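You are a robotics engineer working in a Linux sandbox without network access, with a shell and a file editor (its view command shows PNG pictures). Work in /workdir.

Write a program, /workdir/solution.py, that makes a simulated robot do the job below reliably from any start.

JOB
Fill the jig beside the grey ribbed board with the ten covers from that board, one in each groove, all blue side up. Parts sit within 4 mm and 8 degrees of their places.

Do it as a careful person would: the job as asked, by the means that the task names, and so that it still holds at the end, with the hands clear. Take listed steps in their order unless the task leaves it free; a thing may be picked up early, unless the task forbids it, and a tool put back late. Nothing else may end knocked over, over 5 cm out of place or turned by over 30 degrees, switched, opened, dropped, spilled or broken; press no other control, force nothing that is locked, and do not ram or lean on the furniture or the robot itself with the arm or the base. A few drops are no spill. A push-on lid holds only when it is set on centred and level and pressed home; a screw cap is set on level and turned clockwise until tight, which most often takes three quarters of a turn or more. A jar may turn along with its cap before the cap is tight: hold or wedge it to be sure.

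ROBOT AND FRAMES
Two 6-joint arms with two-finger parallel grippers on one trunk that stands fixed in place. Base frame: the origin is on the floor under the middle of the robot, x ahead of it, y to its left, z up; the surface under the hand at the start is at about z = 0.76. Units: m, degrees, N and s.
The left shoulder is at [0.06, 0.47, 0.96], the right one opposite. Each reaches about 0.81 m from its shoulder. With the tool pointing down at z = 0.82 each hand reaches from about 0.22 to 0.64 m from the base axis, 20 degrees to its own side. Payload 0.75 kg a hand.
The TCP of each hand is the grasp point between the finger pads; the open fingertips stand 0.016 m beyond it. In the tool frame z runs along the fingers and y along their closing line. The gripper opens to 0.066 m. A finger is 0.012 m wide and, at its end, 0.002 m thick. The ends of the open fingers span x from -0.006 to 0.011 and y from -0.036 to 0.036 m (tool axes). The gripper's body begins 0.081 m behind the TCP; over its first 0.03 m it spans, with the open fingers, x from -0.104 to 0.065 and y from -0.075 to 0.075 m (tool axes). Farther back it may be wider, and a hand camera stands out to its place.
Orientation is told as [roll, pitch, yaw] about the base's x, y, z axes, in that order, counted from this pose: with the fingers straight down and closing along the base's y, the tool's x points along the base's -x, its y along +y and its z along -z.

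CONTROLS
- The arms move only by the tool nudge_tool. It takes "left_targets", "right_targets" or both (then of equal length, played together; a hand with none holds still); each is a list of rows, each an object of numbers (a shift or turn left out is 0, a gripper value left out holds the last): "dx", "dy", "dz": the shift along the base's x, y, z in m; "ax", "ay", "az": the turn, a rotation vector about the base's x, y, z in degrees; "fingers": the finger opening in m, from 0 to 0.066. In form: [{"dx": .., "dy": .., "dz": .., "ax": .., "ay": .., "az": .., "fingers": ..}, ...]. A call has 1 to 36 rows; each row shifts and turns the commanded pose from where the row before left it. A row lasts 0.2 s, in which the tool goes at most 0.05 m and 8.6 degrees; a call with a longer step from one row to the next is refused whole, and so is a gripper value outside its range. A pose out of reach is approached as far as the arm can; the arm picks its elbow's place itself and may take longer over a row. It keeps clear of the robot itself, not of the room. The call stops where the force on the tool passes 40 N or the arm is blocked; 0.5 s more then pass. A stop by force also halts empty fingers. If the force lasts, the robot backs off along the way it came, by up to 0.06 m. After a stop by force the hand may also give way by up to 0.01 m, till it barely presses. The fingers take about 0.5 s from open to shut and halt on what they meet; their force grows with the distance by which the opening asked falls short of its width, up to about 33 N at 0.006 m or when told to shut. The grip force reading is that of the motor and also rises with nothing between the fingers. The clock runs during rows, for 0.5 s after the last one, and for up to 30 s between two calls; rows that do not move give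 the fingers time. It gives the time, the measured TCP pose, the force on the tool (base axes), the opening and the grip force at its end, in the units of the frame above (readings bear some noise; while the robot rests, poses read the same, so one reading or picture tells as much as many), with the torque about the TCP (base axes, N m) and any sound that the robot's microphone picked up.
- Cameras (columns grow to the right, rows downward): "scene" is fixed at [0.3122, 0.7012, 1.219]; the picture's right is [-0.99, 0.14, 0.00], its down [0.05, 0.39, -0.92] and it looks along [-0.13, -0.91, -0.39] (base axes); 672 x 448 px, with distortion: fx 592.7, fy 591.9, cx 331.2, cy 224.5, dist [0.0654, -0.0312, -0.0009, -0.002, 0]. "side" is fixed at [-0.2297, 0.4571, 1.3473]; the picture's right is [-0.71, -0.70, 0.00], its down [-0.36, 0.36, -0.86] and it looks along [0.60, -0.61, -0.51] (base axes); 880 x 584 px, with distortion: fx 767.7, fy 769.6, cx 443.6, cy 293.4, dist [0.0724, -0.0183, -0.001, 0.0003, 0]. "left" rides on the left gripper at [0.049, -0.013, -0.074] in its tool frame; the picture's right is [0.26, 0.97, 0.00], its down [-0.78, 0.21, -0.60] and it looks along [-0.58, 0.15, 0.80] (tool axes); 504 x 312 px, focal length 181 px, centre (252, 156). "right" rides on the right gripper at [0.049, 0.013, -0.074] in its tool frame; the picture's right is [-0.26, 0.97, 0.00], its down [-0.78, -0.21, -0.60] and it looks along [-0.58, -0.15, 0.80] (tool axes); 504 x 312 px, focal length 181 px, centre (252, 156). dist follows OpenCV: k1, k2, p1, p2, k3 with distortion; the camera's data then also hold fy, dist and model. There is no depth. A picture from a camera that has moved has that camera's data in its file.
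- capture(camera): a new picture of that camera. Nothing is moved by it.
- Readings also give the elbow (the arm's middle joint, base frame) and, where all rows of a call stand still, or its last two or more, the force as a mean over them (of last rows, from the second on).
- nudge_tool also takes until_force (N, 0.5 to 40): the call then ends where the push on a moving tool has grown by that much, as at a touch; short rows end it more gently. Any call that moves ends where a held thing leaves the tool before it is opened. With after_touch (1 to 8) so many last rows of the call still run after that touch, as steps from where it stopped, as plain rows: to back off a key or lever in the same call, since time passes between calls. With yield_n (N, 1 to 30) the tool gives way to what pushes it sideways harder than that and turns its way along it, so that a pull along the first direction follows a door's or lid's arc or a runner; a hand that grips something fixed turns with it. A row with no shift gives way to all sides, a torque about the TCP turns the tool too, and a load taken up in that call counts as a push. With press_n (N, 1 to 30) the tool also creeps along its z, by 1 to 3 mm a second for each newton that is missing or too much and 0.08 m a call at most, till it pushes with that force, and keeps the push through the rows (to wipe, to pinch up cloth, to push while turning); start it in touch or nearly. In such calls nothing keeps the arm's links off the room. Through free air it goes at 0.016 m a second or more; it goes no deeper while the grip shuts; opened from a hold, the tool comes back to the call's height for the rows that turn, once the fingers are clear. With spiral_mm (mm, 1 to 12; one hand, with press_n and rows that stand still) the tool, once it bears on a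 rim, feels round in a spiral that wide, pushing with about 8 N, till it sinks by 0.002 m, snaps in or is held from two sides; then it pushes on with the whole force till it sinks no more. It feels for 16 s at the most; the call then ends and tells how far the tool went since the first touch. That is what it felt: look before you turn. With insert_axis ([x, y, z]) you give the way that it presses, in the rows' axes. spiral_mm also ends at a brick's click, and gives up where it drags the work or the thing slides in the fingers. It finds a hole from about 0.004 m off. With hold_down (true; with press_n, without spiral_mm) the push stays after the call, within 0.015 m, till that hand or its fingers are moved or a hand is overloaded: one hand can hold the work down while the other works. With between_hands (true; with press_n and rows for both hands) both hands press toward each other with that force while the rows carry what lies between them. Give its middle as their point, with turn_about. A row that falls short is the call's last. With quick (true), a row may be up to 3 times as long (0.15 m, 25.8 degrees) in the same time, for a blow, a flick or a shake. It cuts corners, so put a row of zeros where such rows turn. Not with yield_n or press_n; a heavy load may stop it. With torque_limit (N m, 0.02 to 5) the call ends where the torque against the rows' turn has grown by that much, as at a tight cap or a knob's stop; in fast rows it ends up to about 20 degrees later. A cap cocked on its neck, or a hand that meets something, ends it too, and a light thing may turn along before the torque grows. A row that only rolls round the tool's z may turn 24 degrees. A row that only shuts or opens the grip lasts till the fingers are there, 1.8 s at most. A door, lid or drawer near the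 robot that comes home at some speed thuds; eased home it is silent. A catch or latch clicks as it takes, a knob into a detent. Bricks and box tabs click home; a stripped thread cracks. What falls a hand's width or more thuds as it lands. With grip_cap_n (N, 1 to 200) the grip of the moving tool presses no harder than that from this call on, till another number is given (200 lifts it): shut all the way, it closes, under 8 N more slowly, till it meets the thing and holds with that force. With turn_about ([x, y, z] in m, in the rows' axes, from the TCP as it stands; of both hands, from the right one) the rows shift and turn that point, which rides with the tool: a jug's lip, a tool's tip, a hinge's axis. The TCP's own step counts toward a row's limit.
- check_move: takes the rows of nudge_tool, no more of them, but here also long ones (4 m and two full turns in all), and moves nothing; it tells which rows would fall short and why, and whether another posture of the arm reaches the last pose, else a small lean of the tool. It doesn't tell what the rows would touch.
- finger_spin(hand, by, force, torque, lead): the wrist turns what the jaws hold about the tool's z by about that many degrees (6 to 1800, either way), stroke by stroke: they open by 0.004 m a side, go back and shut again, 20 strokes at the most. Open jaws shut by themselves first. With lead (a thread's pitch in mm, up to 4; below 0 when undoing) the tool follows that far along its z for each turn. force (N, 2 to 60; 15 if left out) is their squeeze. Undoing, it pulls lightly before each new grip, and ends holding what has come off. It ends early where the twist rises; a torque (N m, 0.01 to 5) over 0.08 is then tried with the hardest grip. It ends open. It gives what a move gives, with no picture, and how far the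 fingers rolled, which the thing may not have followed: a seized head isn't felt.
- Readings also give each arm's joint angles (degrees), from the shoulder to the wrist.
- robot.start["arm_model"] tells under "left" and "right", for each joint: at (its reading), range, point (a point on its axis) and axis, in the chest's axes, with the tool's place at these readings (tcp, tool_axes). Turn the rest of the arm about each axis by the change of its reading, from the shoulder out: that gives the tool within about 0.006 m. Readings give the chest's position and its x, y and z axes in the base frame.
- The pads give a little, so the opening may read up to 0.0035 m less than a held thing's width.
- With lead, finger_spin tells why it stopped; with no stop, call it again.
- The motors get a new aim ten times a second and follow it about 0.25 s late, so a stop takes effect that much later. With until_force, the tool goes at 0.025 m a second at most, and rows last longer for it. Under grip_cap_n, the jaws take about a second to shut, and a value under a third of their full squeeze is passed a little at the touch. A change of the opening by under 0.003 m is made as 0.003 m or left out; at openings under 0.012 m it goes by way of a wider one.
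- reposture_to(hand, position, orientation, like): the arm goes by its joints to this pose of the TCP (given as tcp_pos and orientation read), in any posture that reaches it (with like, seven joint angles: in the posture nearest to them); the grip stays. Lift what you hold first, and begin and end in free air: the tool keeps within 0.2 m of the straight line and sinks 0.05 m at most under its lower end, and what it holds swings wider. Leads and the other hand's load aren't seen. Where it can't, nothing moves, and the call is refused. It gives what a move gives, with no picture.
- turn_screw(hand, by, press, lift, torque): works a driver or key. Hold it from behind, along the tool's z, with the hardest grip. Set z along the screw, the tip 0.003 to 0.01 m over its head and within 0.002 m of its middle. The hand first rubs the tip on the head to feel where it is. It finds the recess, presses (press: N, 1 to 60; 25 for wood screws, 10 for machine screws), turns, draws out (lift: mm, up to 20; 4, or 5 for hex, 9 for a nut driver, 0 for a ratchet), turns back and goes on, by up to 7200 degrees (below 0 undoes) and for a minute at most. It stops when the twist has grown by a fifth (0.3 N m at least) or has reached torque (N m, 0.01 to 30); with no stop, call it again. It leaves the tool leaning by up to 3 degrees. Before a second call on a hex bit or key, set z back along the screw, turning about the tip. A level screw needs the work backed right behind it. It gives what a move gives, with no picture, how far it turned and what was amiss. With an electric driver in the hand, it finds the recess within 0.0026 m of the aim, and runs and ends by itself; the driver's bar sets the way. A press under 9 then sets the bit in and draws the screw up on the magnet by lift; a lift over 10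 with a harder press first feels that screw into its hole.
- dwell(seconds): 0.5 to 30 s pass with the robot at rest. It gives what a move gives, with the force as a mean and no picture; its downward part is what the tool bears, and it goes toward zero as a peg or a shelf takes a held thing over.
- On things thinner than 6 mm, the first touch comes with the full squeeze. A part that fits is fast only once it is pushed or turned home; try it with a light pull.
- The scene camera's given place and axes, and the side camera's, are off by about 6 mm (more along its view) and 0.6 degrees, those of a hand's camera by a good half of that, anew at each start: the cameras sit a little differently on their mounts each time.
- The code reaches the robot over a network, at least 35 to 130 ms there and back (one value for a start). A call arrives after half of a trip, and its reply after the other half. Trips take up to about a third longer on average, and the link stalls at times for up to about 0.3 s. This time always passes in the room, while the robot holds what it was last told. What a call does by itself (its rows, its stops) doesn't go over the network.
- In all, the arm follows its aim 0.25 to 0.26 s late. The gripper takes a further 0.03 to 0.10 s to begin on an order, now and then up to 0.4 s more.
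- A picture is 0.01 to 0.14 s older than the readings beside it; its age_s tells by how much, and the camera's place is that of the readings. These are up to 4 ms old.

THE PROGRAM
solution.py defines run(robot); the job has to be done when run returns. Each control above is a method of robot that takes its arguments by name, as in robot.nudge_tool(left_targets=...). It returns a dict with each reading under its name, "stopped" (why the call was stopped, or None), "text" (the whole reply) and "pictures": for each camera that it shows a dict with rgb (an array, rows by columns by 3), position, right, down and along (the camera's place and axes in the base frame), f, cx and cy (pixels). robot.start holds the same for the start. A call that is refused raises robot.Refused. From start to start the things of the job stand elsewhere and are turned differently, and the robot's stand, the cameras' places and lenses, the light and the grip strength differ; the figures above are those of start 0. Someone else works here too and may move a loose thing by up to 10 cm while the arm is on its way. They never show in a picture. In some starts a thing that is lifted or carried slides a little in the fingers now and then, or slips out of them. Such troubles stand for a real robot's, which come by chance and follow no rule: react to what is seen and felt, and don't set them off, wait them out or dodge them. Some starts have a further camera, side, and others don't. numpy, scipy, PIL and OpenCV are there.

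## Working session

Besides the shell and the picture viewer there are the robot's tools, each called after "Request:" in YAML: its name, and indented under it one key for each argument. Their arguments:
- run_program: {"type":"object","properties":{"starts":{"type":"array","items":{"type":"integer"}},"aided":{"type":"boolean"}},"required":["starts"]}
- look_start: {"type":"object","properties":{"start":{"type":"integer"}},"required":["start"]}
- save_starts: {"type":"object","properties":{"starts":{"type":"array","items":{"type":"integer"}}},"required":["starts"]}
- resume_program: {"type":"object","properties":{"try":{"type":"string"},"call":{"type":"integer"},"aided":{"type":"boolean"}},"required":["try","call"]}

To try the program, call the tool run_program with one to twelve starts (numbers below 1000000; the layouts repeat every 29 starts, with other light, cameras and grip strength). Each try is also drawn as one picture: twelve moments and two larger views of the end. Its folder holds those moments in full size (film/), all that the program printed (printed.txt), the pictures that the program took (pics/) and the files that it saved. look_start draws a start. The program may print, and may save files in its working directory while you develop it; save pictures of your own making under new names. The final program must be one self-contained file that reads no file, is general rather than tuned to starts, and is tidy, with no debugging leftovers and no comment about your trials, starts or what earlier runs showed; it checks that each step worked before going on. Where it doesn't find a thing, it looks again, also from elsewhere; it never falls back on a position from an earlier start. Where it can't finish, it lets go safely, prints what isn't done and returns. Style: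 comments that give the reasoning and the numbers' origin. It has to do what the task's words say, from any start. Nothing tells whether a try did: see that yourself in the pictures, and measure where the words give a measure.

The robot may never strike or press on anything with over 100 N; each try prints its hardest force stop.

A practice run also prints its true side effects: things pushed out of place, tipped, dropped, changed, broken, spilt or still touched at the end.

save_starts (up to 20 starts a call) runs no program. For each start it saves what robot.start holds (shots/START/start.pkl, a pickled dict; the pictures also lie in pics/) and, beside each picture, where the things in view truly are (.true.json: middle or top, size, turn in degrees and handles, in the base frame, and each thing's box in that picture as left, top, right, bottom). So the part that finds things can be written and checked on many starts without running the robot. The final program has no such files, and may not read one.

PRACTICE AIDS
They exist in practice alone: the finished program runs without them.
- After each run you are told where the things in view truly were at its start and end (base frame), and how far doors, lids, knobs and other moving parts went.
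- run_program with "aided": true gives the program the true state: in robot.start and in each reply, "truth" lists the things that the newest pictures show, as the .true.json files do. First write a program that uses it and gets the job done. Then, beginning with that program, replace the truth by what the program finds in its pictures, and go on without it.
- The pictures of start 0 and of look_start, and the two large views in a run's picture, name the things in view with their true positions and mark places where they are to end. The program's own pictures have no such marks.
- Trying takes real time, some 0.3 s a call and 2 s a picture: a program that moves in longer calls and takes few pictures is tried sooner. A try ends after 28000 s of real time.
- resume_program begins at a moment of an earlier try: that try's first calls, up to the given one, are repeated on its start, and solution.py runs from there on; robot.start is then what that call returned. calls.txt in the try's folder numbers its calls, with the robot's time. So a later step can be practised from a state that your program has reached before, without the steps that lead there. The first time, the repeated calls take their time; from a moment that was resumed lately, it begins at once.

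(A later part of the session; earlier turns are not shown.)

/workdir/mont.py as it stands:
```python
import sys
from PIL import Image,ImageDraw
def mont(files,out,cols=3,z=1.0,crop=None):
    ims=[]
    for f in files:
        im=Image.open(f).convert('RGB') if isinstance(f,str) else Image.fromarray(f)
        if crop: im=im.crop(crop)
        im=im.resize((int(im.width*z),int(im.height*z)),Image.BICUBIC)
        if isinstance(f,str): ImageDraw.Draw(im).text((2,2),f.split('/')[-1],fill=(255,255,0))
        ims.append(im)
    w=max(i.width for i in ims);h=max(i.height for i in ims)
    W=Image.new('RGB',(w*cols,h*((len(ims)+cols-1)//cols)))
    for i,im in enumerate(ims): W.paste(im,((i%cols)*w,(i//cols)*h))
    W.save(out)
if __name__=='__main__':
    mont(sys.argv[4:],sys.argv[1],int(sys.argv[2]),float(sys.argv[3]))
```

Request:
run_program:
  starts: [123,124,125,126,127]

```text
start 123: the program ran to its end; ended at 1038 s after 388 calls; force stops 0; side effects: none; picture: runs/047_start123/film.png
truly, at the start (base frame, m): grooved jig number eight middle [0.352, -0.125, 0.768], turned -14.0 degrees; moulded cover middle [0.267, 0.106, 0.773], turned -89.0 degrees; moulded cover middle [0.264, 0.031, 0.773], turned -88.0 degrees; moulded cover middle [0.306, 0.104, 0.773], turned -95.0 degrees; moulded cover middle [0.303, 0.028, 0.773], turned -91.0 degrees; moulded cover middle [0.345, 0.105, 0.773], turned -91.0 degrees; moulded cover middle [0.342, 0.025, 0.773], turned -87.0 degrees; moulded cover middle [0.384, 0.103, 0.773], turned -93.0 degrees; moulded cover middle [0.381, 0.024, 0.773], turned -86.0 degrees; moulded cover middle [0.423, 0.099, 0.773], turned -99.0 degrees; moulded cover middle [0.42, 0.022, 0.773], turned -97.0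 degrees; ribbed board middle [0.344, 0.065, 0.765], turned -92.0 degrees; press lever middle [0.609, -0.22, 1.078], turned to -0.0 degrees (shut 0.0, open 80.0); hand roller middle [0.51, 0.062, 0.772], turned -90.0 degrees; roller wheel middle [0.51, 0.0, 0.775], turned to 0.4 degrees (shut 0.0, open 360.0); press ram middle [0.62, -0.18, 0.875], slid to 0.0 (shut 0.0, open 0.028)
truly, at the end (base frame, m): grooved jig number eight middle [0.352, -0.125, 0.768], turned -14.0 degrees; moulded cover middle [0.347, -0.147, 0.776], turned 165.0 degrees; moulded cover middle [0.335, -0.189, 0.776], turned 165.0 degrees; moulded cover middle [0.369, -0.06, 0.776], turned -14.0 degrees; moulded cover middle [0.361, -0.089, 0.776], turned 166.0 degrees; moulded cover middle [0.366, -0.075, 0.776], turned -14.0 degrees; moulded cover middle [0.339, -0.175, 0.776], turned 165.0 degrees; moulded cover middle [0.356, -0.104, 0.776], turned 166.0 degrees; moulded cover middle [0.344, -0.161, 0.776], turned 166.0 degrees; moulded cover middle [0.354, -0.118, 0.776], turned 165.0 degrees; moulded cover middle [0.349, -0.131, 0.776], turned 166.0 degrees; plastic cover middle [0.499, 0.444, 0.776], turned -94.0 degrees; plastic cover middle [0.513, 0.442, 0.776], turned -94.0 degrees; press lever middle [0.609, -0.22, 1.078], turned to -0.0 degrees (shut 0.0, open 80.0); plastic cover middle [0.498, 0.28, 0.776], turned -90.0 degrees; plastic cover middle [0.528, 0.441, 0.776], turned -94.0 degrees
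truly, parts that move: press lever turns from 0 (shut) to 80 (open) degrees: -0 at the start, -0 to -0 on the way, -0 at the end; roller wheel turns from 0 (shut) to 360 (open) degrees: 0.4 at the start, 0.4 to 0.4 on the way, 0.4 at the end; press ram slides from 0 (shut) to 28 (open) mm: 0 at the start, 0 to 0 on the way, 0 at the end; clear key slides from 0 (shut) to 2 (open) mm: -0 at the start, -0 to -0 on the way, -0 at the end; plus-one key slides from 0 (shut) to 2 (open) mm: -0 at the start, -0 to -0 on the way, -0 at the end
Setback: a cover may not lie level in its groove.
All ten covers lie in the jig, blue side up.

start 124: the program ran to its end; ended at 775 s after 329 calls; force stops 0; side effects: none; picture: runs/047_start124/film.png
truly, at the start (base frame, m): grooved jig number eight middle [0.345, -0.155, 0.768], turned 75.0 degrees; moulded cover middle [0.261, 0.072, 0.773], turned -93.0 degrees; moulded cover middle [0.252, -0.002, 0.773], turned -92.0 degrees; moulded cover middle [0.299, 0.068, 0.773], turned -99.0 degrees; moulded cover middle [0.29, -0.009, 0.773], turned -95.0 degrees; moulded cover middle [0.338, 0.065, 0.773], turned -95.0 degrees; moulded cover middle [0.329, -0.014, 0.773], turned -92.0 degrees; moulded cover middle [0.377, 0.06, 0.773], turned -98.0 degrees; moulded cover middle [0.368, -0.018, 0.773], turned -90.0 degrees; moulded cover middle [0.416, 0.054, 0.773], turned -103.0 degrees; moulded cover middle [0.407, -0.023, 0.773], turned -102.0 degrees; press lever middle [0.609, -0.27, 1.078], turned to -0.0 degrees (shut 0.0, open 80.0); ribbed board middle [0.334, 0.026, 0.765], turned -97.0 degrees; hand roller middle [0.51, 0.012, 0.772], turned -90.0 degrees; plastic cover middle [0.498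, 0.23, 0.776], turned -90.0 degrees; plastic cover middle [0.513, 0.231, 0.776], turned -90.0 degrees
truly, at the end (base frame, m): grooved jig number eight middle [0.345, -0.155, 0.768], turned 75.0 degrees; moulded cover middle [0.296, -0.139, 0.776], turned -105.0 degrees; moulded cover middle [0.281, -0.137, 0.776], turned -105.0 degrees; moulded cover middle [0.31, -0.145, 0.776], turned -105.0 degrees; moulded cover middle [0.409, -0.173, 0.776], turned -104.0 degrees; moulded cover middle [0.367, -0.16, 0.776], turned -105.0 degrees; moulded cover middle [0.324, -0.149, 0.776], turned -104.0 degrees; moulded cover middle [0.396, -0.166, 0.776], turned -105.0 degrees; moulded cover middle [0.338, -0.153, 0.776], turned -104.0 degrees; moulded cover middle [0.381, -0.163, 0.776], turned -105.0 degrees; moulded cover middle [0.352, -0.157, 0.776], turned -105.0 degrees; press lever middle [0.609, -0.27, 1.078], turned to -0.0 degrees (shut 0.0, open 80.0); plastic cover middle [0.499, 0.394, 0.776], turned -94.0 degrees; plastic cover middle [0.513, 0.392, 0.776], turned -94.0 degrees; plastic cover middle [0.528, 0.391, 0.776], turned -94.0 degrees; plastic cover middle [0.543, 0.393, 0.776], turned -94.0 degrees
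truly, parts that move: press lever turns from 0 (shut) to 80 (open) degrees: -0 at the start, -0 to -0 on the way, -0 at the end; roller wheel turns from 0 (shut) to 360 (open) degrees: 0.4 at the start, 0.4 to 0.4 on the way, 0.4 at the end; clear key slides from 0 (shut) to 2 (open) mm: -0 at the start, -0 to -0 on the way, -0 at the end; plus-one key slides from 0 (shut) to 2 (open) mm: -0 at the start, -0 to -0 on the way, -0 at the end; press ram slides from 0 (shut) to 28 (open) mm: 0 at the start, 0 to 0 on the way, 0 at the end
All ten covers lie in the jig, blue side up.

start 125: the program ran to its end; ended at 942 s after 348 calls; force stops 0; side effects: none; picture: runs/047_start125/film.png
truly, at the start (base frame, m): grooved jig number eight middle [0.382, -0.2, 0.768], turned -176.0 degrees; moulded cover middle [0.286, 0.09, 0.773], turned -87.0 degrees; moulded cover middle [0.285, 0.015, 0.773], turned -86.0 degrees; moulded cover middle [0.325, 0.09, 0.773], turned -93.0 degrees; moulded cover middle [0.324, 0.013, 0.773], turned -89.0 degrees; moulded cover middle [0.364, 0.091, 0.773], turned -89.0 degrees; moulded cover middle [0.363, 0.012, 0.773], turned -86.0 degrees; moulded cover middle [0.403, 0.091, 0.773], turned -92.0 degrees; moulded cover middle [0.402, 0.012, 0.773], turned -84.0 degrees; moulded cover middle [0.442, 0.088, 0.773], turned -97.0 degrees; moulded cover middle [0.441, 0.011, 0.773], turned -96.0 degrees; ribbed board middle [0.363, 0.052, 0.765], turned -91.0 degrees; press lever middle [0.609, -0.27, 1.078], turned to -0.0 degrees (shut 0.0, open 80.0); hand roller middle [0.51, 0.012, 0.772], turned -90.0 degrees; plastic cover middle [0.498, 0.23, 0.776], turned -90.0 degrees; plastic cover middle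 [0.513, 0.231, 0.776], turned -90.0 degrees
truly, at the end (base frame, m): grooved jig number eight middle [0.382, -0.2, 0.768], turned -176.0 degrees; moulded cover middle [0.385, -0.237, 0.776], turned -176.0 degrees; moulded cover middle [0.385, -0.266, 0.776], turned -176.0 degrees; moulded cover middle [0.385, -0.222, 0.776], turned -177.0 degrees; moulded cover middle [0.379, -0.133, 0.776], turned 4.0 degrees; moulded cover middle [0.383, -0.177, 0.776], turned -177.0 degrees; moulded cover middle [0.386, -0.252, 0.776], turned -177.0 degrees; moulded cover middle [0.38, -0.148, 0.776], turned -177.0 degrees; moulded cover middle [0.383, -0.207, 0.776], turned -176.0 degrees; moulded cover middle [0.381, -0.163, 0.776], turned -176.0 degrees; moulded cover middle [0.382, -0.192, 0.776], turned -177.0 degrees; press lever middle [0.609, -0.27, 1.078], turned to -0.0 degrees (shut 0.0, open 80.0); plastic cover middle [0.499, 0.394, 0.776], turned -94.0 degrees; plastic cover middle [0.513, 0.392, 0.776], turned -94.0 degrees; plastic cover middle [0.528, 0.391, 0.776], turned -94.0 degrees; plastic cover middle [0.543, 0.393, 0.776], turned -94.0 degrees
truly, parts that move: press lever turns from 0 (shut) to 80 (open) degrees: -0 at the start, -0 to -0 on the way, -0 at the end; roller wheel turns from 0 (shut) to 360 (open) degrees: 0.4 at the start, 0.4 to 0.4 on the way, 0.4 at the end; press ram slides from 0 (shut) to 28 (open) mm: 0 at the start, 0 to 0 on the way, 0 at the end; clear key slides from 0 (shut) to 2 (open) mm: -0 at the start, -0 to -0 on the way, -0 at the end; plus-one key slides from 0 (shut) to 2 (open) mm: -0 at the start, -0 to -0 on the way, -0 at the end
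All ten covers lie in the jig, blue side up.

start 126: the program ran to its end; ended at 804 s after 332 calls; force stops 0; side effects: none; picture: runs/047_start126/film.png
truly, at the start (base frame, m): grooved jig number eight middle [0.341, -0.124, 0.768], turned -127.0 degrees; moulded cover middle [0.25, 0.098, 0.773], turned -72.0 degrees; moulded cover middle [0.268, 0.026, 0.773], turned -71.0 degrees; moulded cover middle [0.287, 0.108, 0.773], turned -78.0 degrees; moulded cover middle [0.307, 0.034, 0.773], turned -74.0 degrees; moulded cover middle [0.325, 0.12, 0.773], turned -74.0 degrees; moulded cover middle [0.345, 0.043, 0.773], turned -70.0 degrees; moulded cover middle [0.362, 0.13, 0.773], turned -76.0 degrees; moulded cover middle [0.382, 0.053, 0.773], turned -69.0 degrees; moulded cover middle [0.401, 0.137, 0.773], turned -82.0 degrees; moulded cover middle [0.42, 0.063, 0.773], turned -80.0 degrees; press lever middle [0.609, -0.22, 1.078], turned to -0.0 degrees (shut 0.0, open 80.0); press ram middle [0.62, -0.18, 0.875], slid to 0.0 (shut 0.0, open 0.028); roller wheel middle [0.51, 0.0, 0.775], turned to 0.4 degrees (shut 0.0, open 360.0); ribbed board middle [0.335, 0.082, 0.765], turned -75.0 degrees; hand roller middle [0.51, 0.063, 0.772], turned -90.0 degrees
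truly, at the end (base frame, m): grooved jig number eight middle [0.341, -0.124, 0.768], turned -127.0 degrees; moulded cover middle [0.335, -0.119, 0.776], turned 53.0 degrees; moulded cover middle [0.324, -0.11, 0.776], turned 54.0 degrees; moulded cover middle [0.299, -0.093, 0.776], turned 54.0 degrees; moulded cover middle [0.394, -0.164, 0.776], turned -126.0 degrees; moulded cover middle [0.359, -0.137, 0.776], turned 53.0 degrees; moulded cover middle [0.312, -0.101, 0.776], turned 54.0 degrees; moulded cover middle [0.382, -0.155, 0.776], turned 53.0 degrees; moulded cover middle [0.347, -0.129, 0.776], turned 53.0 degrees; moulded cover middle [0.288, -0.084, 0.776], turned -127.0 degrees; moulded cover middle [0.371, -0.146, 0.776], turned 53.0 degrees; plastic cover middle [0.499, 0.444, 0.776], turned -94.0 degrees; plastic cover middle [0.498, 0.28, 0.776], turned -90.0 degrees; plastic cover middle [0.513, 0.442, 0.776], turned -94.0 degrees; press lever middle [0.609, -0.22, 1.078], turned to -0.0 degrees (shut 0.0, open 80.0); plastic cover middle [0.513, 0.281, 0.776], turned -90.0 degrees
truly, parts that move: press lever turns from 0 (shut) to 80 (open) degrees: -0 at the start, -0 to -0 on the way, -0 at the end; press ram slides from 0 (shut) to 28 (open) mm: 0 at the start, 0 to 0 on the way, 0 at the end; roller wheel turns from 0 (shut) to 360 (open) degrees: 0.4 at the start, 0.4 to 0.4 on the way, 0.4 at the end; clear key slides from 0 (shut) to 2 (open) mm: -0 at the start, -0 to -0 on the way, -0 at the end; plus-one key slides from 0 (shut) to 2 (open) mm: -0 at the start, -0 to -0 on the way, -0 at the end
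All ten covers lie in the jig, blue side up.

start 127: the program ran to its end; ended at 1012 s after 356 calls; force stops 0; side effects: none; picture: runs/047_start127/film.png
truly, at the start (base frame, m): grooved jig number eight middle [0.404, -0.123, 0.768], turned -37.0 degrees; moulded cover middle [0.356, 0.15, 0.773], turned -93.0 degrees; moulded cover middle [0.347, 0.076, 0.773], turned -92.0 degrees; moulded cover middle [0.395, 0.146, 0.773], turned -99.0 degrees; moulded cover middle [0.386, 0.069, 0.773], turned -96.0 degrees; moulded cover middle [0.434, 0.143, 0.773], turned -95.0 degrees; moulded cover middle [0.425, 0.064, 0.773], turned -92.0 degrees; moulded cover middle [0.473, 0.138, 0.773], turned -98.0 degrees; moulded cover middle [0.463, 0.06, 0.773], turned -90.0 degrees; moulded cover middle [0.511, 0.131, 0.773], turned -103.0 degrees; moulded cover middle [0.502, 0.054, 0.773], turned -102.0 degrees; ribbed board middle [0.429, 0.103, 0.765], turned -97.0 degrees; hand roller middle [0.61, 0.062, 0.772], turned -90.0 degrees; plastic cover middle [0.598, 0.28, 0.776], turned -90.0 degrees; roller wheel middle [0.61, 0.0, 0.775], turned to 0.4 degrees (shut 0.0, open 360.0); plastic cover middle [0.613, 0.281, 0.776], turned -90.0 degrees
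truly, at the end (base frame, m): grooved jig number eight middle [0.404, -0.123, 0.768], turned -37.0 degrees; moulded cover middle [0.436, -0.082, 0.776], turned -37.0 degrees; moulded cover middle [0.364, -0.176, 0.776], turned 143.0 degrees; moulded cover middle [0.425, -0.093, 0.776], turned -37.0 degrees; moulded cover middle [0.382, -0.153, 0.776], turned 143.0 degrees; moulded cover middle [0.443, -0.069, 0.776], turned -36.0 degrees; moulded cover middle [0.374, -0.165, 0.776], turned 144.0 degrees; moulded cover middle [0.39, -0.141, 0.776], turned 144.0 degrees; moulded cover middle [0.417, -0.104, 0.776], turned -37.0 degrees; moulded cover middle [0.408, -0.116, 0.776], turned -36.0 degrees; moulded cover middle [0.399, -0.129, 0.776], turned -37.0 degrees; plastic cover middle [0.599, 0.444, 0.776], turned -94.0 degrees; plastic cover middle [0.598, 0.28, 0.776], turned -90.0 degrees; ribbed board middle [0.428, 0.102, 0.765], turned -96.0 degrees; plastic cover middle [0.613, 0.281, 0.776], turned -90.0 degrees; plastic cover middle [0.628, 0.28, 0.776], turned -90.0 degrees
truly, parts that move: roller wheel turns from 0 (shut) to 360 (open) degrees: 0.4 at the start, 0.4 to 0.4 on the way, 0.4 at the end; press lever turns from 0 (shut) to 80 (open) degrees: -0 at the start, -0 to -0 on the way, -0 at the end; press ram slides from 0 (shut) to 28 (open) mm: 0 at the start, 0 to 0 on the way, 0 at the end; clear key slides from 0 (shut) to 2 (open) mm: -0 at the start, -0 to -0 on the way, -0 at the end; plus-one key slides from 0 (shut) to 2 (open) mm: -0 at the start, -0 to -0 on the way, -0 at the end
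All ten covers lie in the jig, blue side up.
```

```bash
cd /workdir && cat fin.py | head -40 && python3 fin.py runs/047_start123 runs/047_start124 runs/047_start125 runs/047_start126 runs/047_start127; ls -la v/pv.png
```

```text
import sys,glob,cv2
from mont import mont
ims=[]
for run in sys.argv[1:]:
    pics=[f for f in sorted(glob.glob(f'runs/{run}/pics/*.png'),key=lambda f:int(f.split('/')[-1].split('_')[0]))]
    i=cv2.imread(pics[-2])[:230,:,::-1].copy(); cv2.putText(i,run,(3,220),0,.6,(255,255,0),2); ims.append(i)
mont(ims,'v/pv.png',cols=3,z=1)
-rw-r--r-- 1 agent agent 211830 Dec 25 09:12 v/pv.pngTraceback (most recent call last):
  File "/workdir/fin.py", line 6, in <module>
    i=cv2.imread(pics[-2])[:230,:,::-1].copy(); cv2.putText(i,run,(3,220),0,.6,(255,255,0),2); ims.append(i)
                 ~~~~^^^^
IndexError: list index out of range
```

```bash
cd /workdir && python3 fin.py 047_start123 047_start124 047_start125 047_start126 047_start127; ls -la v/pv.png
```

```text
-rw-r--r-- 1 agent agent 884672 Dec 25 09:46 v/pv.png
```

View /workdir/v/pv.png

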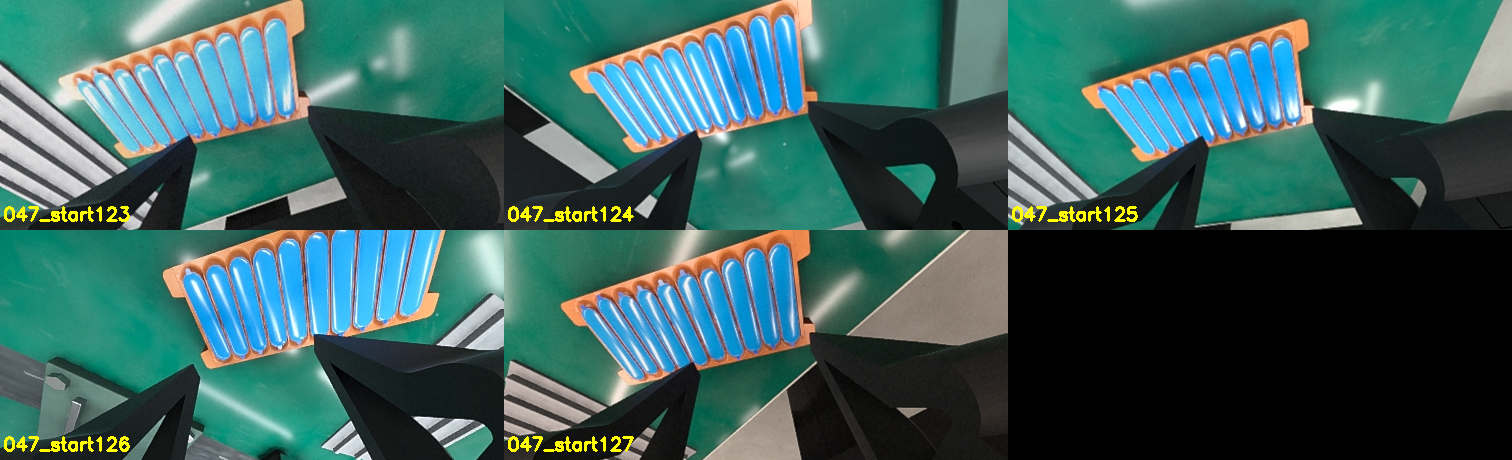

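Request:
run_program:
  starts: [128,129,130,131,132]

```text
start 128: the program ran to its end; ended at 1808 s after 693 calls; force stops 0; side effects: none; picture: runs/048_start128/film.png
truly, at the start (base frame, m): grooved jig number eight middle [0.408, -0.017, 0.768], turned -99.0 degrees; moulded cover middle [0.306, 0.238, 0.773], turned -88.0 degrees; moulded cover middle [0.303, 0.163, 0.773], turned -88.0 degrees; moulded cover middle [0.345, 0.237, 0.773], turned -94.0 degrees; moulded cover middle [0.342, 0.16, 0.773], turned -91.0 degrees; moulded cover middle [0.384, 0.237, 0.773], turned -90.0 degrees; moulded cover middle [0.381, 0.158, 0.773], turned -87.0 degrees; moulded cover middle [0.423, 0.236, 0.773], turned -93.0 degrees; moulded cover middle [0.42, 0.157, 0.773], turned -85.0 degrees; moulded cover middle [0.462, 0.232, 0.773], turned -98.0 degrees; moulded cover middle [0.459, 0.155, 0.773], turned -97.0 degrees; ribbed board middle [0.383, 0.198, 0.765], turned -92.0 degrees; roller wheel middle [0.56, 0.1, 0.775], turned to 0.4 degrees (shut 0.0, open 360.0); press lever middle [0.659, -0.12, 1.078], turned to -0.0 degrees (shut 0.0, open 80.0); press ram middle [0.67, -0.08, 0.875], slid to 0.0 (shut 0.0, open 0.028); plastic cover middle [0.548, 0.38, 0.776], turned -90.0 degrees
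truly, at the end (base frame, m): grooved jig number eight middle [0.408, -0.017, 0.768], turned -99.0 degrees; moulded cover middle [0.342, -0.007, 0.776], turned -99.0 degrees; moulded cover middle [0.459, -0.026, 0.776], turned -99.0 degrees; moulded cover middle [0.356, -0.009, 0.776], turned -99.0 degrees; moulded cover middle [0.43, -0.02, 0.776], turned -99.0 degrees; moulded cover middle [0.371, -0.01, 0.776], turned -99.0 degrees; moulded cover middle [0.386, -0.013, 0.776], turned -99.0 degrees; moulded cover middle [0.474, -0.025, 0.776], turned 81.0 degrees; moulded cover middle [0.444, -0.024, 0.776], turned -99.0 degrees; moulded cover middle [0.415, -0.019, 0.776], turned -99.0 degrees; moulded cover middle [0.401, -0.017, 0.776], turned -99.0 degrees; ribbed board middle [0.383, 0.196, 0.765], turned -92.0 degrees; plastic cover middle [0.548, 0.38, 0.776], turned -90.0 degrees; plastic cover middle [0.549, 0.544, 0.776], turned -94.0 degrees; plastic cover middle [0.608, 0.378, 0.776], turned -90.0 degrees; plastic cover middle [0.563, 0.542, 0.776], turned -94.0 degrees
truly, parts that move: roller wheel turns from 0 (shut) to 360 (open) degrees: 0.4 at the start, 0.4 to 0.4 on the way, 0.4 at the end; press lever turns from 0 (shut) to 80 (open) degrees: -0 at the start, -0 to -0 on the way, -0 at the end; press ram slides from 0 (shut) to 28 (open) mm: 0 at the start, 0 to 0 on the way, 0 at the end; plus-one key slides from 0 (shut) to 2 (open) mm: -0 at the start, -0 to -0 on the way, -0 at the end; clear key slides from 0 (shut) to 2 (open) mm: -0 at the start, -0 to -0 on the way, -0 at the end
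Setback: the left hand has lost its cover.
Setback: the left hand has lost its cover.
Setback: the right hand has lost its cover.
Setback: the left hand has lost its cover.
Setback: the left hand has lost its cover.
Setback: the left hand has lost its cover.
Setback: the cover has rolled on edge in the left hand.
All ten covers lie in the jig, blue side up.

start 129: the program ran to its end; ended at 918 s after 374 calls; force stops 0; side effects: none; picture: runs/048_start129/film.png
truly, at the start (base frame, m): grooved jig number eight middle [0.32, -0.14, 0.768], turned -96.0 degrees; moulded cover middle [0.274, 0.136, 0.773], turned -80.0 degrees; moulded cover middle [0.282, 0.062, 0.773], turned -79.0 degrees; moulded cover middle [0.312, 0.141, 0.773], turned -85.0 degrees; moulded cover middle [0.321, 0.065, 0.773], turned -82.0 degrees; moulded cover middle [0.351, 0.148, 0.773], turned -82.0 degrees; moulded cover middle [0.36, 0.069, 0.773], turned -78.0 degrees; moulded cover middle [0.39, 0.152, 0.773], turned -84.0 degrees; moulded cover middle [0.399, 0.074, 0.773], turned -77.0 degrees; moulded cover middle [0.429, 0.154, 0.773], turned -90.0 degrees; moulded cover middle [0.438, 0.078, 0.773], turned -88.0 degrees; ribbed board middle [0.356, 0.108, 0.765], turned -83.0 degrees; hand roller middle [0.51, 0.063, 0.772], turned -90.0 degrees; press lever middle [0.609, -0.22, 1.078], turned to -0.0 degrees (shut 0.0, open 80.0); roller wheel middle [0.51, 0.0, 0.775], turned to 0.4 degrees (shut 0.0, open 360.0); plastic cover middle [0.498, 0.28, 0.776], turned -90.0 degrees
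truly, at the end (base frame, m): grooved jig number eight middle [0.32, -0.14, 0.768], turned -96.0 degrees; moulded cover middle [0.283, -0.135, 0.776], turned -96.0 degrees; moulded cover middle [0.254, -0.133, 0.776], turned -96.0 degrees; moulded cover middle [0.298, -0.139, 0.776], turned -95.0 degrees; moulded cover middle [0.386, -0.147, 0.776], turned 84.0 degrees; moulded cover middle [0.312, -0.139, 0.776], turned -96.0 degrees; moulded cover middle [0.269, -0.133, 0.776], turned -96.0 degrees; moulded cover middle [0.372, -0.145, 0.776], turned -97.0 degrees; moulded cover middle [0.343, -0.141, 0.776], turned -96.0 degrees; moulded cover middle [0.328, -0.14, 0.776], turned -96.0 degrees; moulded cover middle [0.357, -0.142, 0.776], turned -96.0 degrees; plastic cover middle [0.499, 0.444, 0.776], turned -94.0 degrees; plastic cover middle [0.513, 0.442, 0.776], turned -94.0 degrees; plastic cover middle [0.498, 0.28, 0.776], turned -90.0 degrees; press lever middle [0.609, -0.22, 1.078], turned to -0.0 degrees (shut 0.0, open 80.0); plastic cover middle [0.528, 0.441, 0.776], turned -94.0 degrees
truly, parts that move: press lever turns from 0 (shut) to 80 (open) degrees: -0 at the start, -0 to -0 on the way, -0 at the end; roller wheel turns from 0 (shut) to 360 (open) degrees: 0.4 at the start, 0.4 to 0.4 on the way, 0.4 at the end; clear key slides from 0 (shut) to 2 (open) mm: -0 at the start, -0 to -0 on the way, -0 at the end; plus-one key slides from 0 (shut) to 2 (open) mm: -0 at the start, -0 to -0 on the way, -0 at the end; press ram slides from 0 (shut) to 28 (open) mm: 0 at the start, 0 to 0 on the way, 0 at the end
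Setback: a cover may not lie level in its groove.
All ten covers lie in the jig, blue side up.

start 130: the program ran to its end; ended at 922 s after 373 calls; force stops 0; side effects: none; picture: runs/048_start130/film.png
truly, at the start (base frame, m): grooved jig number eight middle [0.318, -0.134, 0.768], turned 106.0 degrees; moulded cover middle [0.265, 0.142, 0.773], turned -89.0 degrees; moulded cover middle [0.261, 0.067, 0.773], turned -88.0 degrees; moulded cover middle [0.304, 0.14, 0.773], turned -95.0 degrees; moulded cover middle [0.3, 0.064, 0.773], turned -92.0 degrees; moulded cover middle [0.343, 0.14, 0.773], turned -91.0 degrees; moulded cover middle [0.339, 0.061, 0.773], turned -88.0 degrees; moulded cover middle [0.382, 0.138, 0.773], turned -94.0 degrees; moulded cover middle [0.378, 0.06, 0.773], turned -86.0 degrees; moulded cover middle [0.421, 0.134, 0.773], turned -99.0 degrees; moulded cover middle [0.417, 0.057, 0.773], turned -98.0 degrees; ribbed board middle [0.341, 0.101, 0.765], turned -93.0 degrees; press lever middle [0.609, -0.22, 1.078], turned to -0.0 degrees (shut 0.0, open 80.0); press ram middle [0.62, -0.18, 0.875], slid to 0.0 (shut 0.0, open 0.028); plastic cover middle [0.498, 0.28, 0.776], turned -90.0 degrees; hand roller middle [0.51, 0.062, 0.772], turned -90.0 degrees
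truly, at the end (base frame, m): grooved jig number eight middle [0.318, -0.134, 0.768], turned 106.0 degrees; moulded cover middle [0.31, -0.135, 0.776], turned -75.0 degrees; moulded cover middle [0.254, -0.152, 0.776], turned -75.0 degrees; moulded cover middle [0.326, -0.133, 0.776], turned -75.0 degrees; moulded cover middle [0.382, -0.116, 0.776], turned -75.0 degrees; moulded cover middle [0.34, -0.129, 0.776], turned -75.0 degrees; moulded cover middle [0.268, -0.146, 0.776], turned -74.0 degrees; moulded cover middle [0.368, -0.121, 0.776], turned -75.0 degrees; moulded cover middle [0.282, -0.144, 0.776], turned -75.0 degrees; moulded cover middle [0.354, -0.124, 0.776], turned -75.0 degrees; moulded cover middle [0.296, -0.138, 0.776], turned -75.0 degrees; plastic cover middle [0.499, 0.444, 0.776], turned -94.0 degrees; plastic cover middle [0.513, 0.442, 0.776], turned -94.0 degrees; plastic cover middle [0.498, 0.28, 0.776], turned -90.0 degrees; press lever middle [0.609, -0.22, 1.078], turned to -0.0 degrees (shut 0.0, open 80.0); plastic cover middle [0.528, 0.441, 0.776], turned -94.0 degrees
truly, parts that move: press lever turns from 0 (shut) to 80 (open) degrees: -0 at the start, -0 to -0 on the way, -0 at the end; press ram slides from 0 (shut) to 28 (open) mm: 0 at the start, 0 to 0 on the way, 0 at the end; roller wheel turns from 0 (shut) to 360 (open) degrees: 0.4 at the start, 0.4 to 0.4 on the way, 0.4 at the end; clear key slides from 0 (shut) to 2 (open) mm: -0 at the start, -0 to -0 on the way, -0 at the end; plus-one key slides from 0 (shut) to 2 (open) mm: -0 at the start, -0 to -0 on the way, -0 at the end
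Setback: a cover may not lie level in its groove.
All ten covers lie in the jig, blue side up.

start 131: the program ran to its end; ended at 1237 s after 453 calls; force stops 0; side effects: none; picture: runs/048_start131/film.png
truly, at the start (base frame, m): grooved jig number eight middle [0.482, -0.171, 0.768], turned -175.0 degrees; moulded cover middle [0.303, 0.077, 0.773], turned -83.0 degrees; moulded cover middle [0.307, 0.002, 0.773], turned -82.0 degrees; moulded cover middle [0.341, 0.079, 0.773], turned -89.0 degrees; moulded cover middle [0.346, 0.003, 0.773], turned -85.0 degrees; moulded cover middle [0.38, 0.083, 0.773], turned -85.0 degrees; moulded cover middle [0.385, 0.004, 0.773], turned -82.0 degrees; moulded cover middle [0.419, 0.086, 0.773], turned -88.0 degrees; moulded cover middle [0.424, 0.007, 0.773], turned -80.0 degrees; moulded cover middle [0.458, 0.085, 0.773], turned -93.0 degrees; moulded cover middle [0.463, 0.008, 0.773], turned -92.0 degrees; ribbed board middle [0.383, 0.044, 0.765], turned -87.0 degrees; press lever middle [0.659, -0.27, 1.078], turned to -0.0 degrees (shut 0.0, open 80.0); hand roller middle [0.56, 0.012, 0.772], turned -90.0 degrees; roller wheel middle [0.56, -0.05, 0.775], turned to 0.4 degrees (shut 0.0, open 360.0); plastic cover middle [0.548, 0.23, 0.776], turned -90.0 degrees
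truly, at the end (base frame, m): grooved jig number eight middle [0.482, -0.171, 0.768], turned -175.0 degrees; moulded cover middle [0.482, -0.179, 0.776], turned -175.0 degrees; moulded cover middle [0.484, -0.208, 0.776], turned -175.0 degrees; moulded cover middle [0.487, -0.237, 0.776], turned -175.0 degrees; moulded cover middle [0.476, -0.105, 0.776], turned 4.0 degrees; moulded cover middle [0.481, -0.149, 0.776], turned -176.0 degrees; moulded cover middle [0.482, -0.193, 0.776], turned -175.0 degrees; moulded cover middle [0.487, -0.222, 0.776], turned 5.0 degrees; moulded cover middle [0.481, -0.164, 0.776], turned -175.0 degrees; moulded cover middle [0.475, -0.12, 0.776], turned -175.0 degrees; moulded cover middle [0.478, -0.135, 0.776], turned -175.0 degrees; plastic cover middle [0.549, 0.394, 0.776], turned -94.0 degrees; press lever middle [0.659, -0.27, 1.078], turned to -0.0 degrees (shut 0.0, open 80.0); plastic cover middle [0.563, 0.392, 0.776], turned -94.0 degrees; plastic cover middle [0.578, 0.391, 0.776], turned -94.0 degrees; plastic cover middle [0.593, 0.393, 0.776], turned -94.0 degrees
truly, parts that move: press lever turns from 0 (shut) to 80 (open) degrees: -0 at the start, -0 to -0 on the way, -0 at the end; roller wheel turns from 0 (shut) to 360 (open) degrees: 0.4 at the start, 0.4 to 0.4 on the way, 0.4 at the end; press ram slides from 0 (shut) to 28 (open) mm: 0 at the start, 0 to 0 on the way, 0 at the end; clear key slides from 0 (shut) to 2 (open) mm: -0 at the start, -0 to -0 on the way, -0 at the end; plus-one key slides from 0 (shut) to 2 (open) mm: -0 at the start, -0 to -0 on the way, -0 at the end
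Setback: the cover has rolled on edge in the right hand.
Setback: the right hand has lost its cover.
Setback: a cover isn't where it was.
Setback: the right hand has lost its cover.
All ten covers lie in the jig, blue side up.

start 132: the program ran to its end; ended at 962 s after 360 calls; force stops 0; side effects: none; picture: runs/048_start132/film.png
truly, at the start (base frame, m): grooved jig number eight middle [0.351, -0.101, 0.768], turned -175.0 degrees; moulded cover middle [0.322, 0.153, 0.773], turned -89.0 degrees; moulded cover middle [0.319, 0.078, 0.773], turned -88.0 degrees; moulded cover middle [0.361, 0.151, 0.773], turned -95.0 degrees; moulded cover middle [0.358, 0.075, 0.773], turned -91.0 degrees; moulded cover middle [0.4, 0.151, 0.773], turned -91.0 degrees; moulded cover middle [0.396, 0.072, 0.773], turned -88.0 degrees; moulded cover middle [0.439, 0.149, 0.773], turned -94.0 degrees; moulded cover middle [0.435, 0.07, 0.773], turned -86.0 degrees; moulded cover middle [0.478, 0.145, 0.773], turned -99.0 degrees; moulded cover middle [0.474, 0.068, 0.773], turned -98.0 degrees; ribbed board middle [0.398, 0.112, 0.765], turned -93.0 degrees; hand roller middle [0.56, 0.112, 0.772], turned -90.0 degrees; roller wheel middle [0.56, 0.05, 0.775], turned to 0.4 degrees (shut 0.0, open 360.0); plastic cover middle [0.548, 0.33, 0.776], turned -90.0 degrees; plastic cover middle [0.563, 0.331, 0.776], turned -90.0 degrees
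truly, at the end (base frame, m): grooved jig number eight middle [0.351, -0.101, 0.768], turned -175.0 degrees; moulded cover middle [0.345, -0.034, 0.776], turned 5.0 degrees; moulded cover middle [0.358, -0.167, 0.776], turned -175.0 degrees; moulded cover middle [0.346, -0.049, 0.776], turned 4.0 degrees; moulded cover middle [0.348, -0.079, 0.776], turned -176.0 degrees; moulded cover middle [0.356, -0.152, 0.776], turned -175.0 degrees; moulded cover middle [0.355, -0.138, 0.776], turned -175.0 degrees; moulded cover middle [0.35, -0.094, 0.776], turned -175.0 degrees; moulded cover middle [0.348, -0.064, 0.776], turned 5.0 degrees; moulded cover middle [0.352, -0.109, 0.776], turned -176.0 degrees; moulded cover middle [0.355, -0.123, 0.776], turned -175.0 degrees; plastic cover middle [0.548, 0.33, 0.776], turned -90.0 degrees; plastic cover middle [0.563, 0.331, 0.776], turned -90.0 degrees; plastic cover middle [0.549, 0.494, 0.776], turned -94.0 degrees; plastic cover middle [0.578, 0.33, 0.776], turned -90.0 degrees; plastic cover middle [0.563, 0.492, 0.776], turned -94.0 degrees
truly, parts that move: roller wheel turns from 0 (shut) to 360 (open) degrees: 0.4 at the start, 0.4 to 0.4 on the way, 0.4 at the end; press lever turns from 0 (shut) to 80 (open) degrees: -0 at the start, -0 to -0 on the way, -0 at the end; press ram slides from 0 (shut) to 28 (open) mm: 0 at the start, 0 to 0 on the way, 0 at the end; clear key slides from 0 (shut) to 2 (open) mm: -0 at the start, -0 to -0 on the way, -0 at the end; plus-one key slides from 0 (shut) to 2 (open) mm: -0 at the start, -0 to -0 on the way, -0 at the end
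All ten covers lie in the jig, blue side up.
```

```bash
cd /workdir && python3 fin.py 048_start128 048_start129 048_start130 048_start131 048_start132; ls -la v/pv.png; cp solution.py solution_046.py
```

```text
-rw-r--r-- 1 agent agent 845452 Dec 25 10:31 v/pv.png
```

View /workdir/v/pv.png

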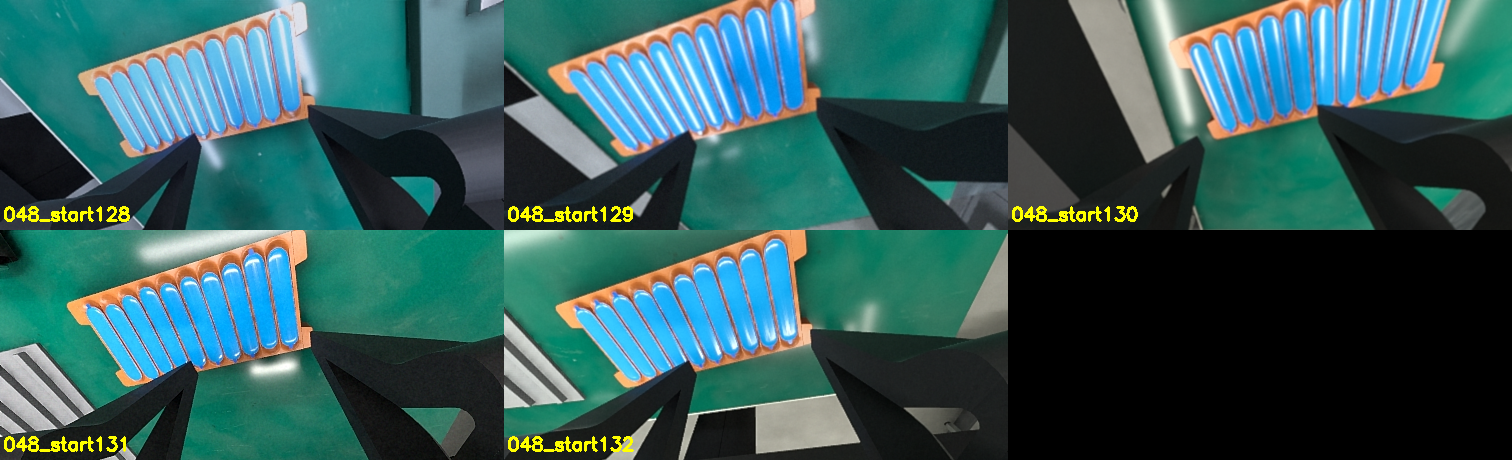

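View /workdir/runs/048_start128/film.png

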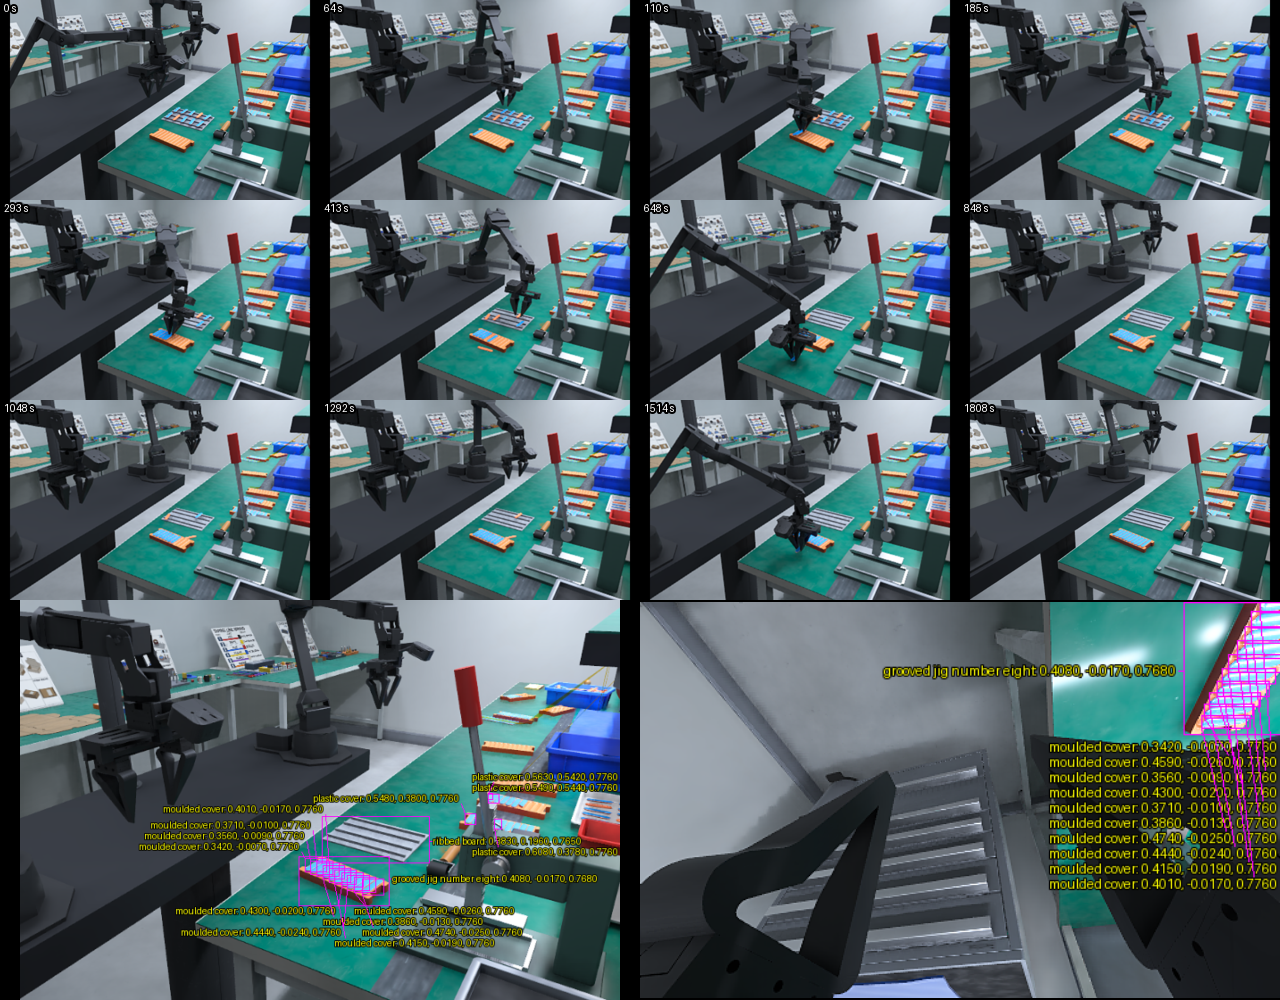

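```bash
cd /workdir && grep -n "^GROOVES\|^PITCH" solution.py; cat > /tmp/meas.py <<'E'
import numpy as np
D={
123:((.352,-.125,-14),[(.347,-.147,165),(.335,-.189,165),(.369,-.06,-14),(.361,-.089,166),(.366,-.075,-14),(.339,-.175,165),(.356,-.104,166),(.344,-.161,166),(.354,-.118,165),(.349,-.131,166)]),
124:((.345,-.155,75),[(.296,-.139,-105),(.281,-.137,-105),(.31,-.145,-105),(.409,-.173,-104),(.367,-.16,-105),(.324,-.149,-104),(.396,-.166,-105),(.338,-.153,-104),(.381,-.163,-105),(.352,-.157,-105)]),
125:((.382,-.2,-176),[(.385,-.237,-176),(.385,-.266,-176),(.385,-.222,-177),(.379,-.133,4),(.383,-.177,-177),(.386,-.252,-177),(.38,-.148,-177),(.383,-.207,-176),(.381,-.163,-176),(.382,-.192,-177)]),
126:((.341,-.124,-127),[(.335,-.119,53),(.324,-.11,54),(.299,-.093,54),(.394,-.164,-126),(.359,-.137,53),(.312,-.101,54),(.382,-.155,53),(.347,-.129,53),(.288,-.084,-127),(.371,-.146,53)]),
127:((.404,-.123,-37),[(.436,-.082,-37),(.364,-.176,143),(.425,-.093,-37),(.382,-.153,143),(.443,-.069,-36),(.374,-.165,144),(.39,-.141,144),(.417,-.104,-37),(.408,-.116,-36),(.399,-.129,-37)]),
128:((.408,-.017,-99),[(.342,-.007,-99),(.459,-.026,-99),(.356,-.009,-99),(.43,-.02,-99),(.371,-.01,-99),(.386,-.013,-99),(.474,-.025,81),(.444,-.024,-99),(.415,-.019,-99),(.401,-.017,-99)]),
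129:((.32,-.14,-96),[(.283,-.135,-96),(.254,-.133,-96),(.298,-.139,-95),(.386,-.147,84),(.312,-.139,-96),(.269,-.133,-96),(.372,-.145,-97),(.343,-.141,-96),(.328,-.14,-96),(.357,-.142,-96)]),
130:((.318,-.134,106),[(.31,-.135,-75),(.254,-.152,-75),(.326,-.133,-75),(.382,-.116,-75),(.34,-.129,-75),(.268,-.146,-74),(.368,-.121,-75),(.282,-.144,-75),(.354,-.124,-75),(.296,-.138,-75)]),
131:((.482,-.171,-175),[(.482,-.179,-175),(.484,-.208,-175),(.487,-.237,-175),(.476,-.105,4),(.481,-.149,-176),(.482,-.193,-175),(.487,-.222,5),(.481,-.164,-175),(.475,-.12,-175),(.478,-.135,-175)]),
132:((.351,-.101,-175),[(.345,-.034,5),(.358,-.167,-175),(.346,-.049,4),(.348,-.079,-176),(.356,-.152,-175),(.355,-.138,-175),(.35,-.094,-175),(.348,-.064,5),(.352,-.109,-176),(.355,-.123,-175)]),
}
import sys; sys.path.insert(0,'/workdir')
import solution as S
G=np.sort(np.asarray(S.GROOVES,float).ravel()); print(np.round(G*1e3,1))
for s,((x,y,t),c) in D.items():
    c=np.array(c); a=np.radians(t); u=np.array([np.cos(a),np.sin(a)]); v=np.array([-u[1],u[0]])
    p=c[:,:2]-[x,y]; al=p@u; ac=p@v; o=np.argsort(ac)
    d=np.hypot(al[o],ac[o]-G)*1e3; da=np.abs((c[:,2]-t+90)%180-90)
    print(s,'max off %.1f mm, max turn %.0f deg'%(d.max(),da.max()))
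E
python3 /tmp/meas.py; cmp solution.py solution_046.py && echo same; grep -n "open(\|imread\|pickle\|np.load\|truth\|imwrite\|savez" solution.py; grep -n "^import\|^from" solution.py; grep -n -i "start [0-9]\|trial\|earlier run\|debug\|TODO" solution.py; awk 'length>120' solution.py | wc -l
```

```text
89:GROOVES = (np.arange(10) - 4.5) * 14.8 * MM
[-66.6 -51.8 -37.  -22.2  -7.4   7.4  22.2  37.   51.8  66.6]
123 max off 1.7 mm, max turn 1 deg
124 max off 2.8 mm, max turn 1 deg
125 max off 2.7 mm, max turn 1 deg
126 max off 1.0 mm, max turn 1 deg
127 max off 1.4 mm, max turn 1 deg
128 max off 2.4 mm, max turn 0 deg
129 max off 1.9 mm, max turn 1 deg
130 max off 2.3 mm, max turn 1 deg
131 max off 2.6 mm, max turn 1 deg
132 max off 2.1 mm, max turn 1 deg
same
14:import copy
15:import itertools
16:from collections import namedtuple
18:import cv2
19:import numpy as np
20:from scipy.spatial.transform import Rotation
0
```

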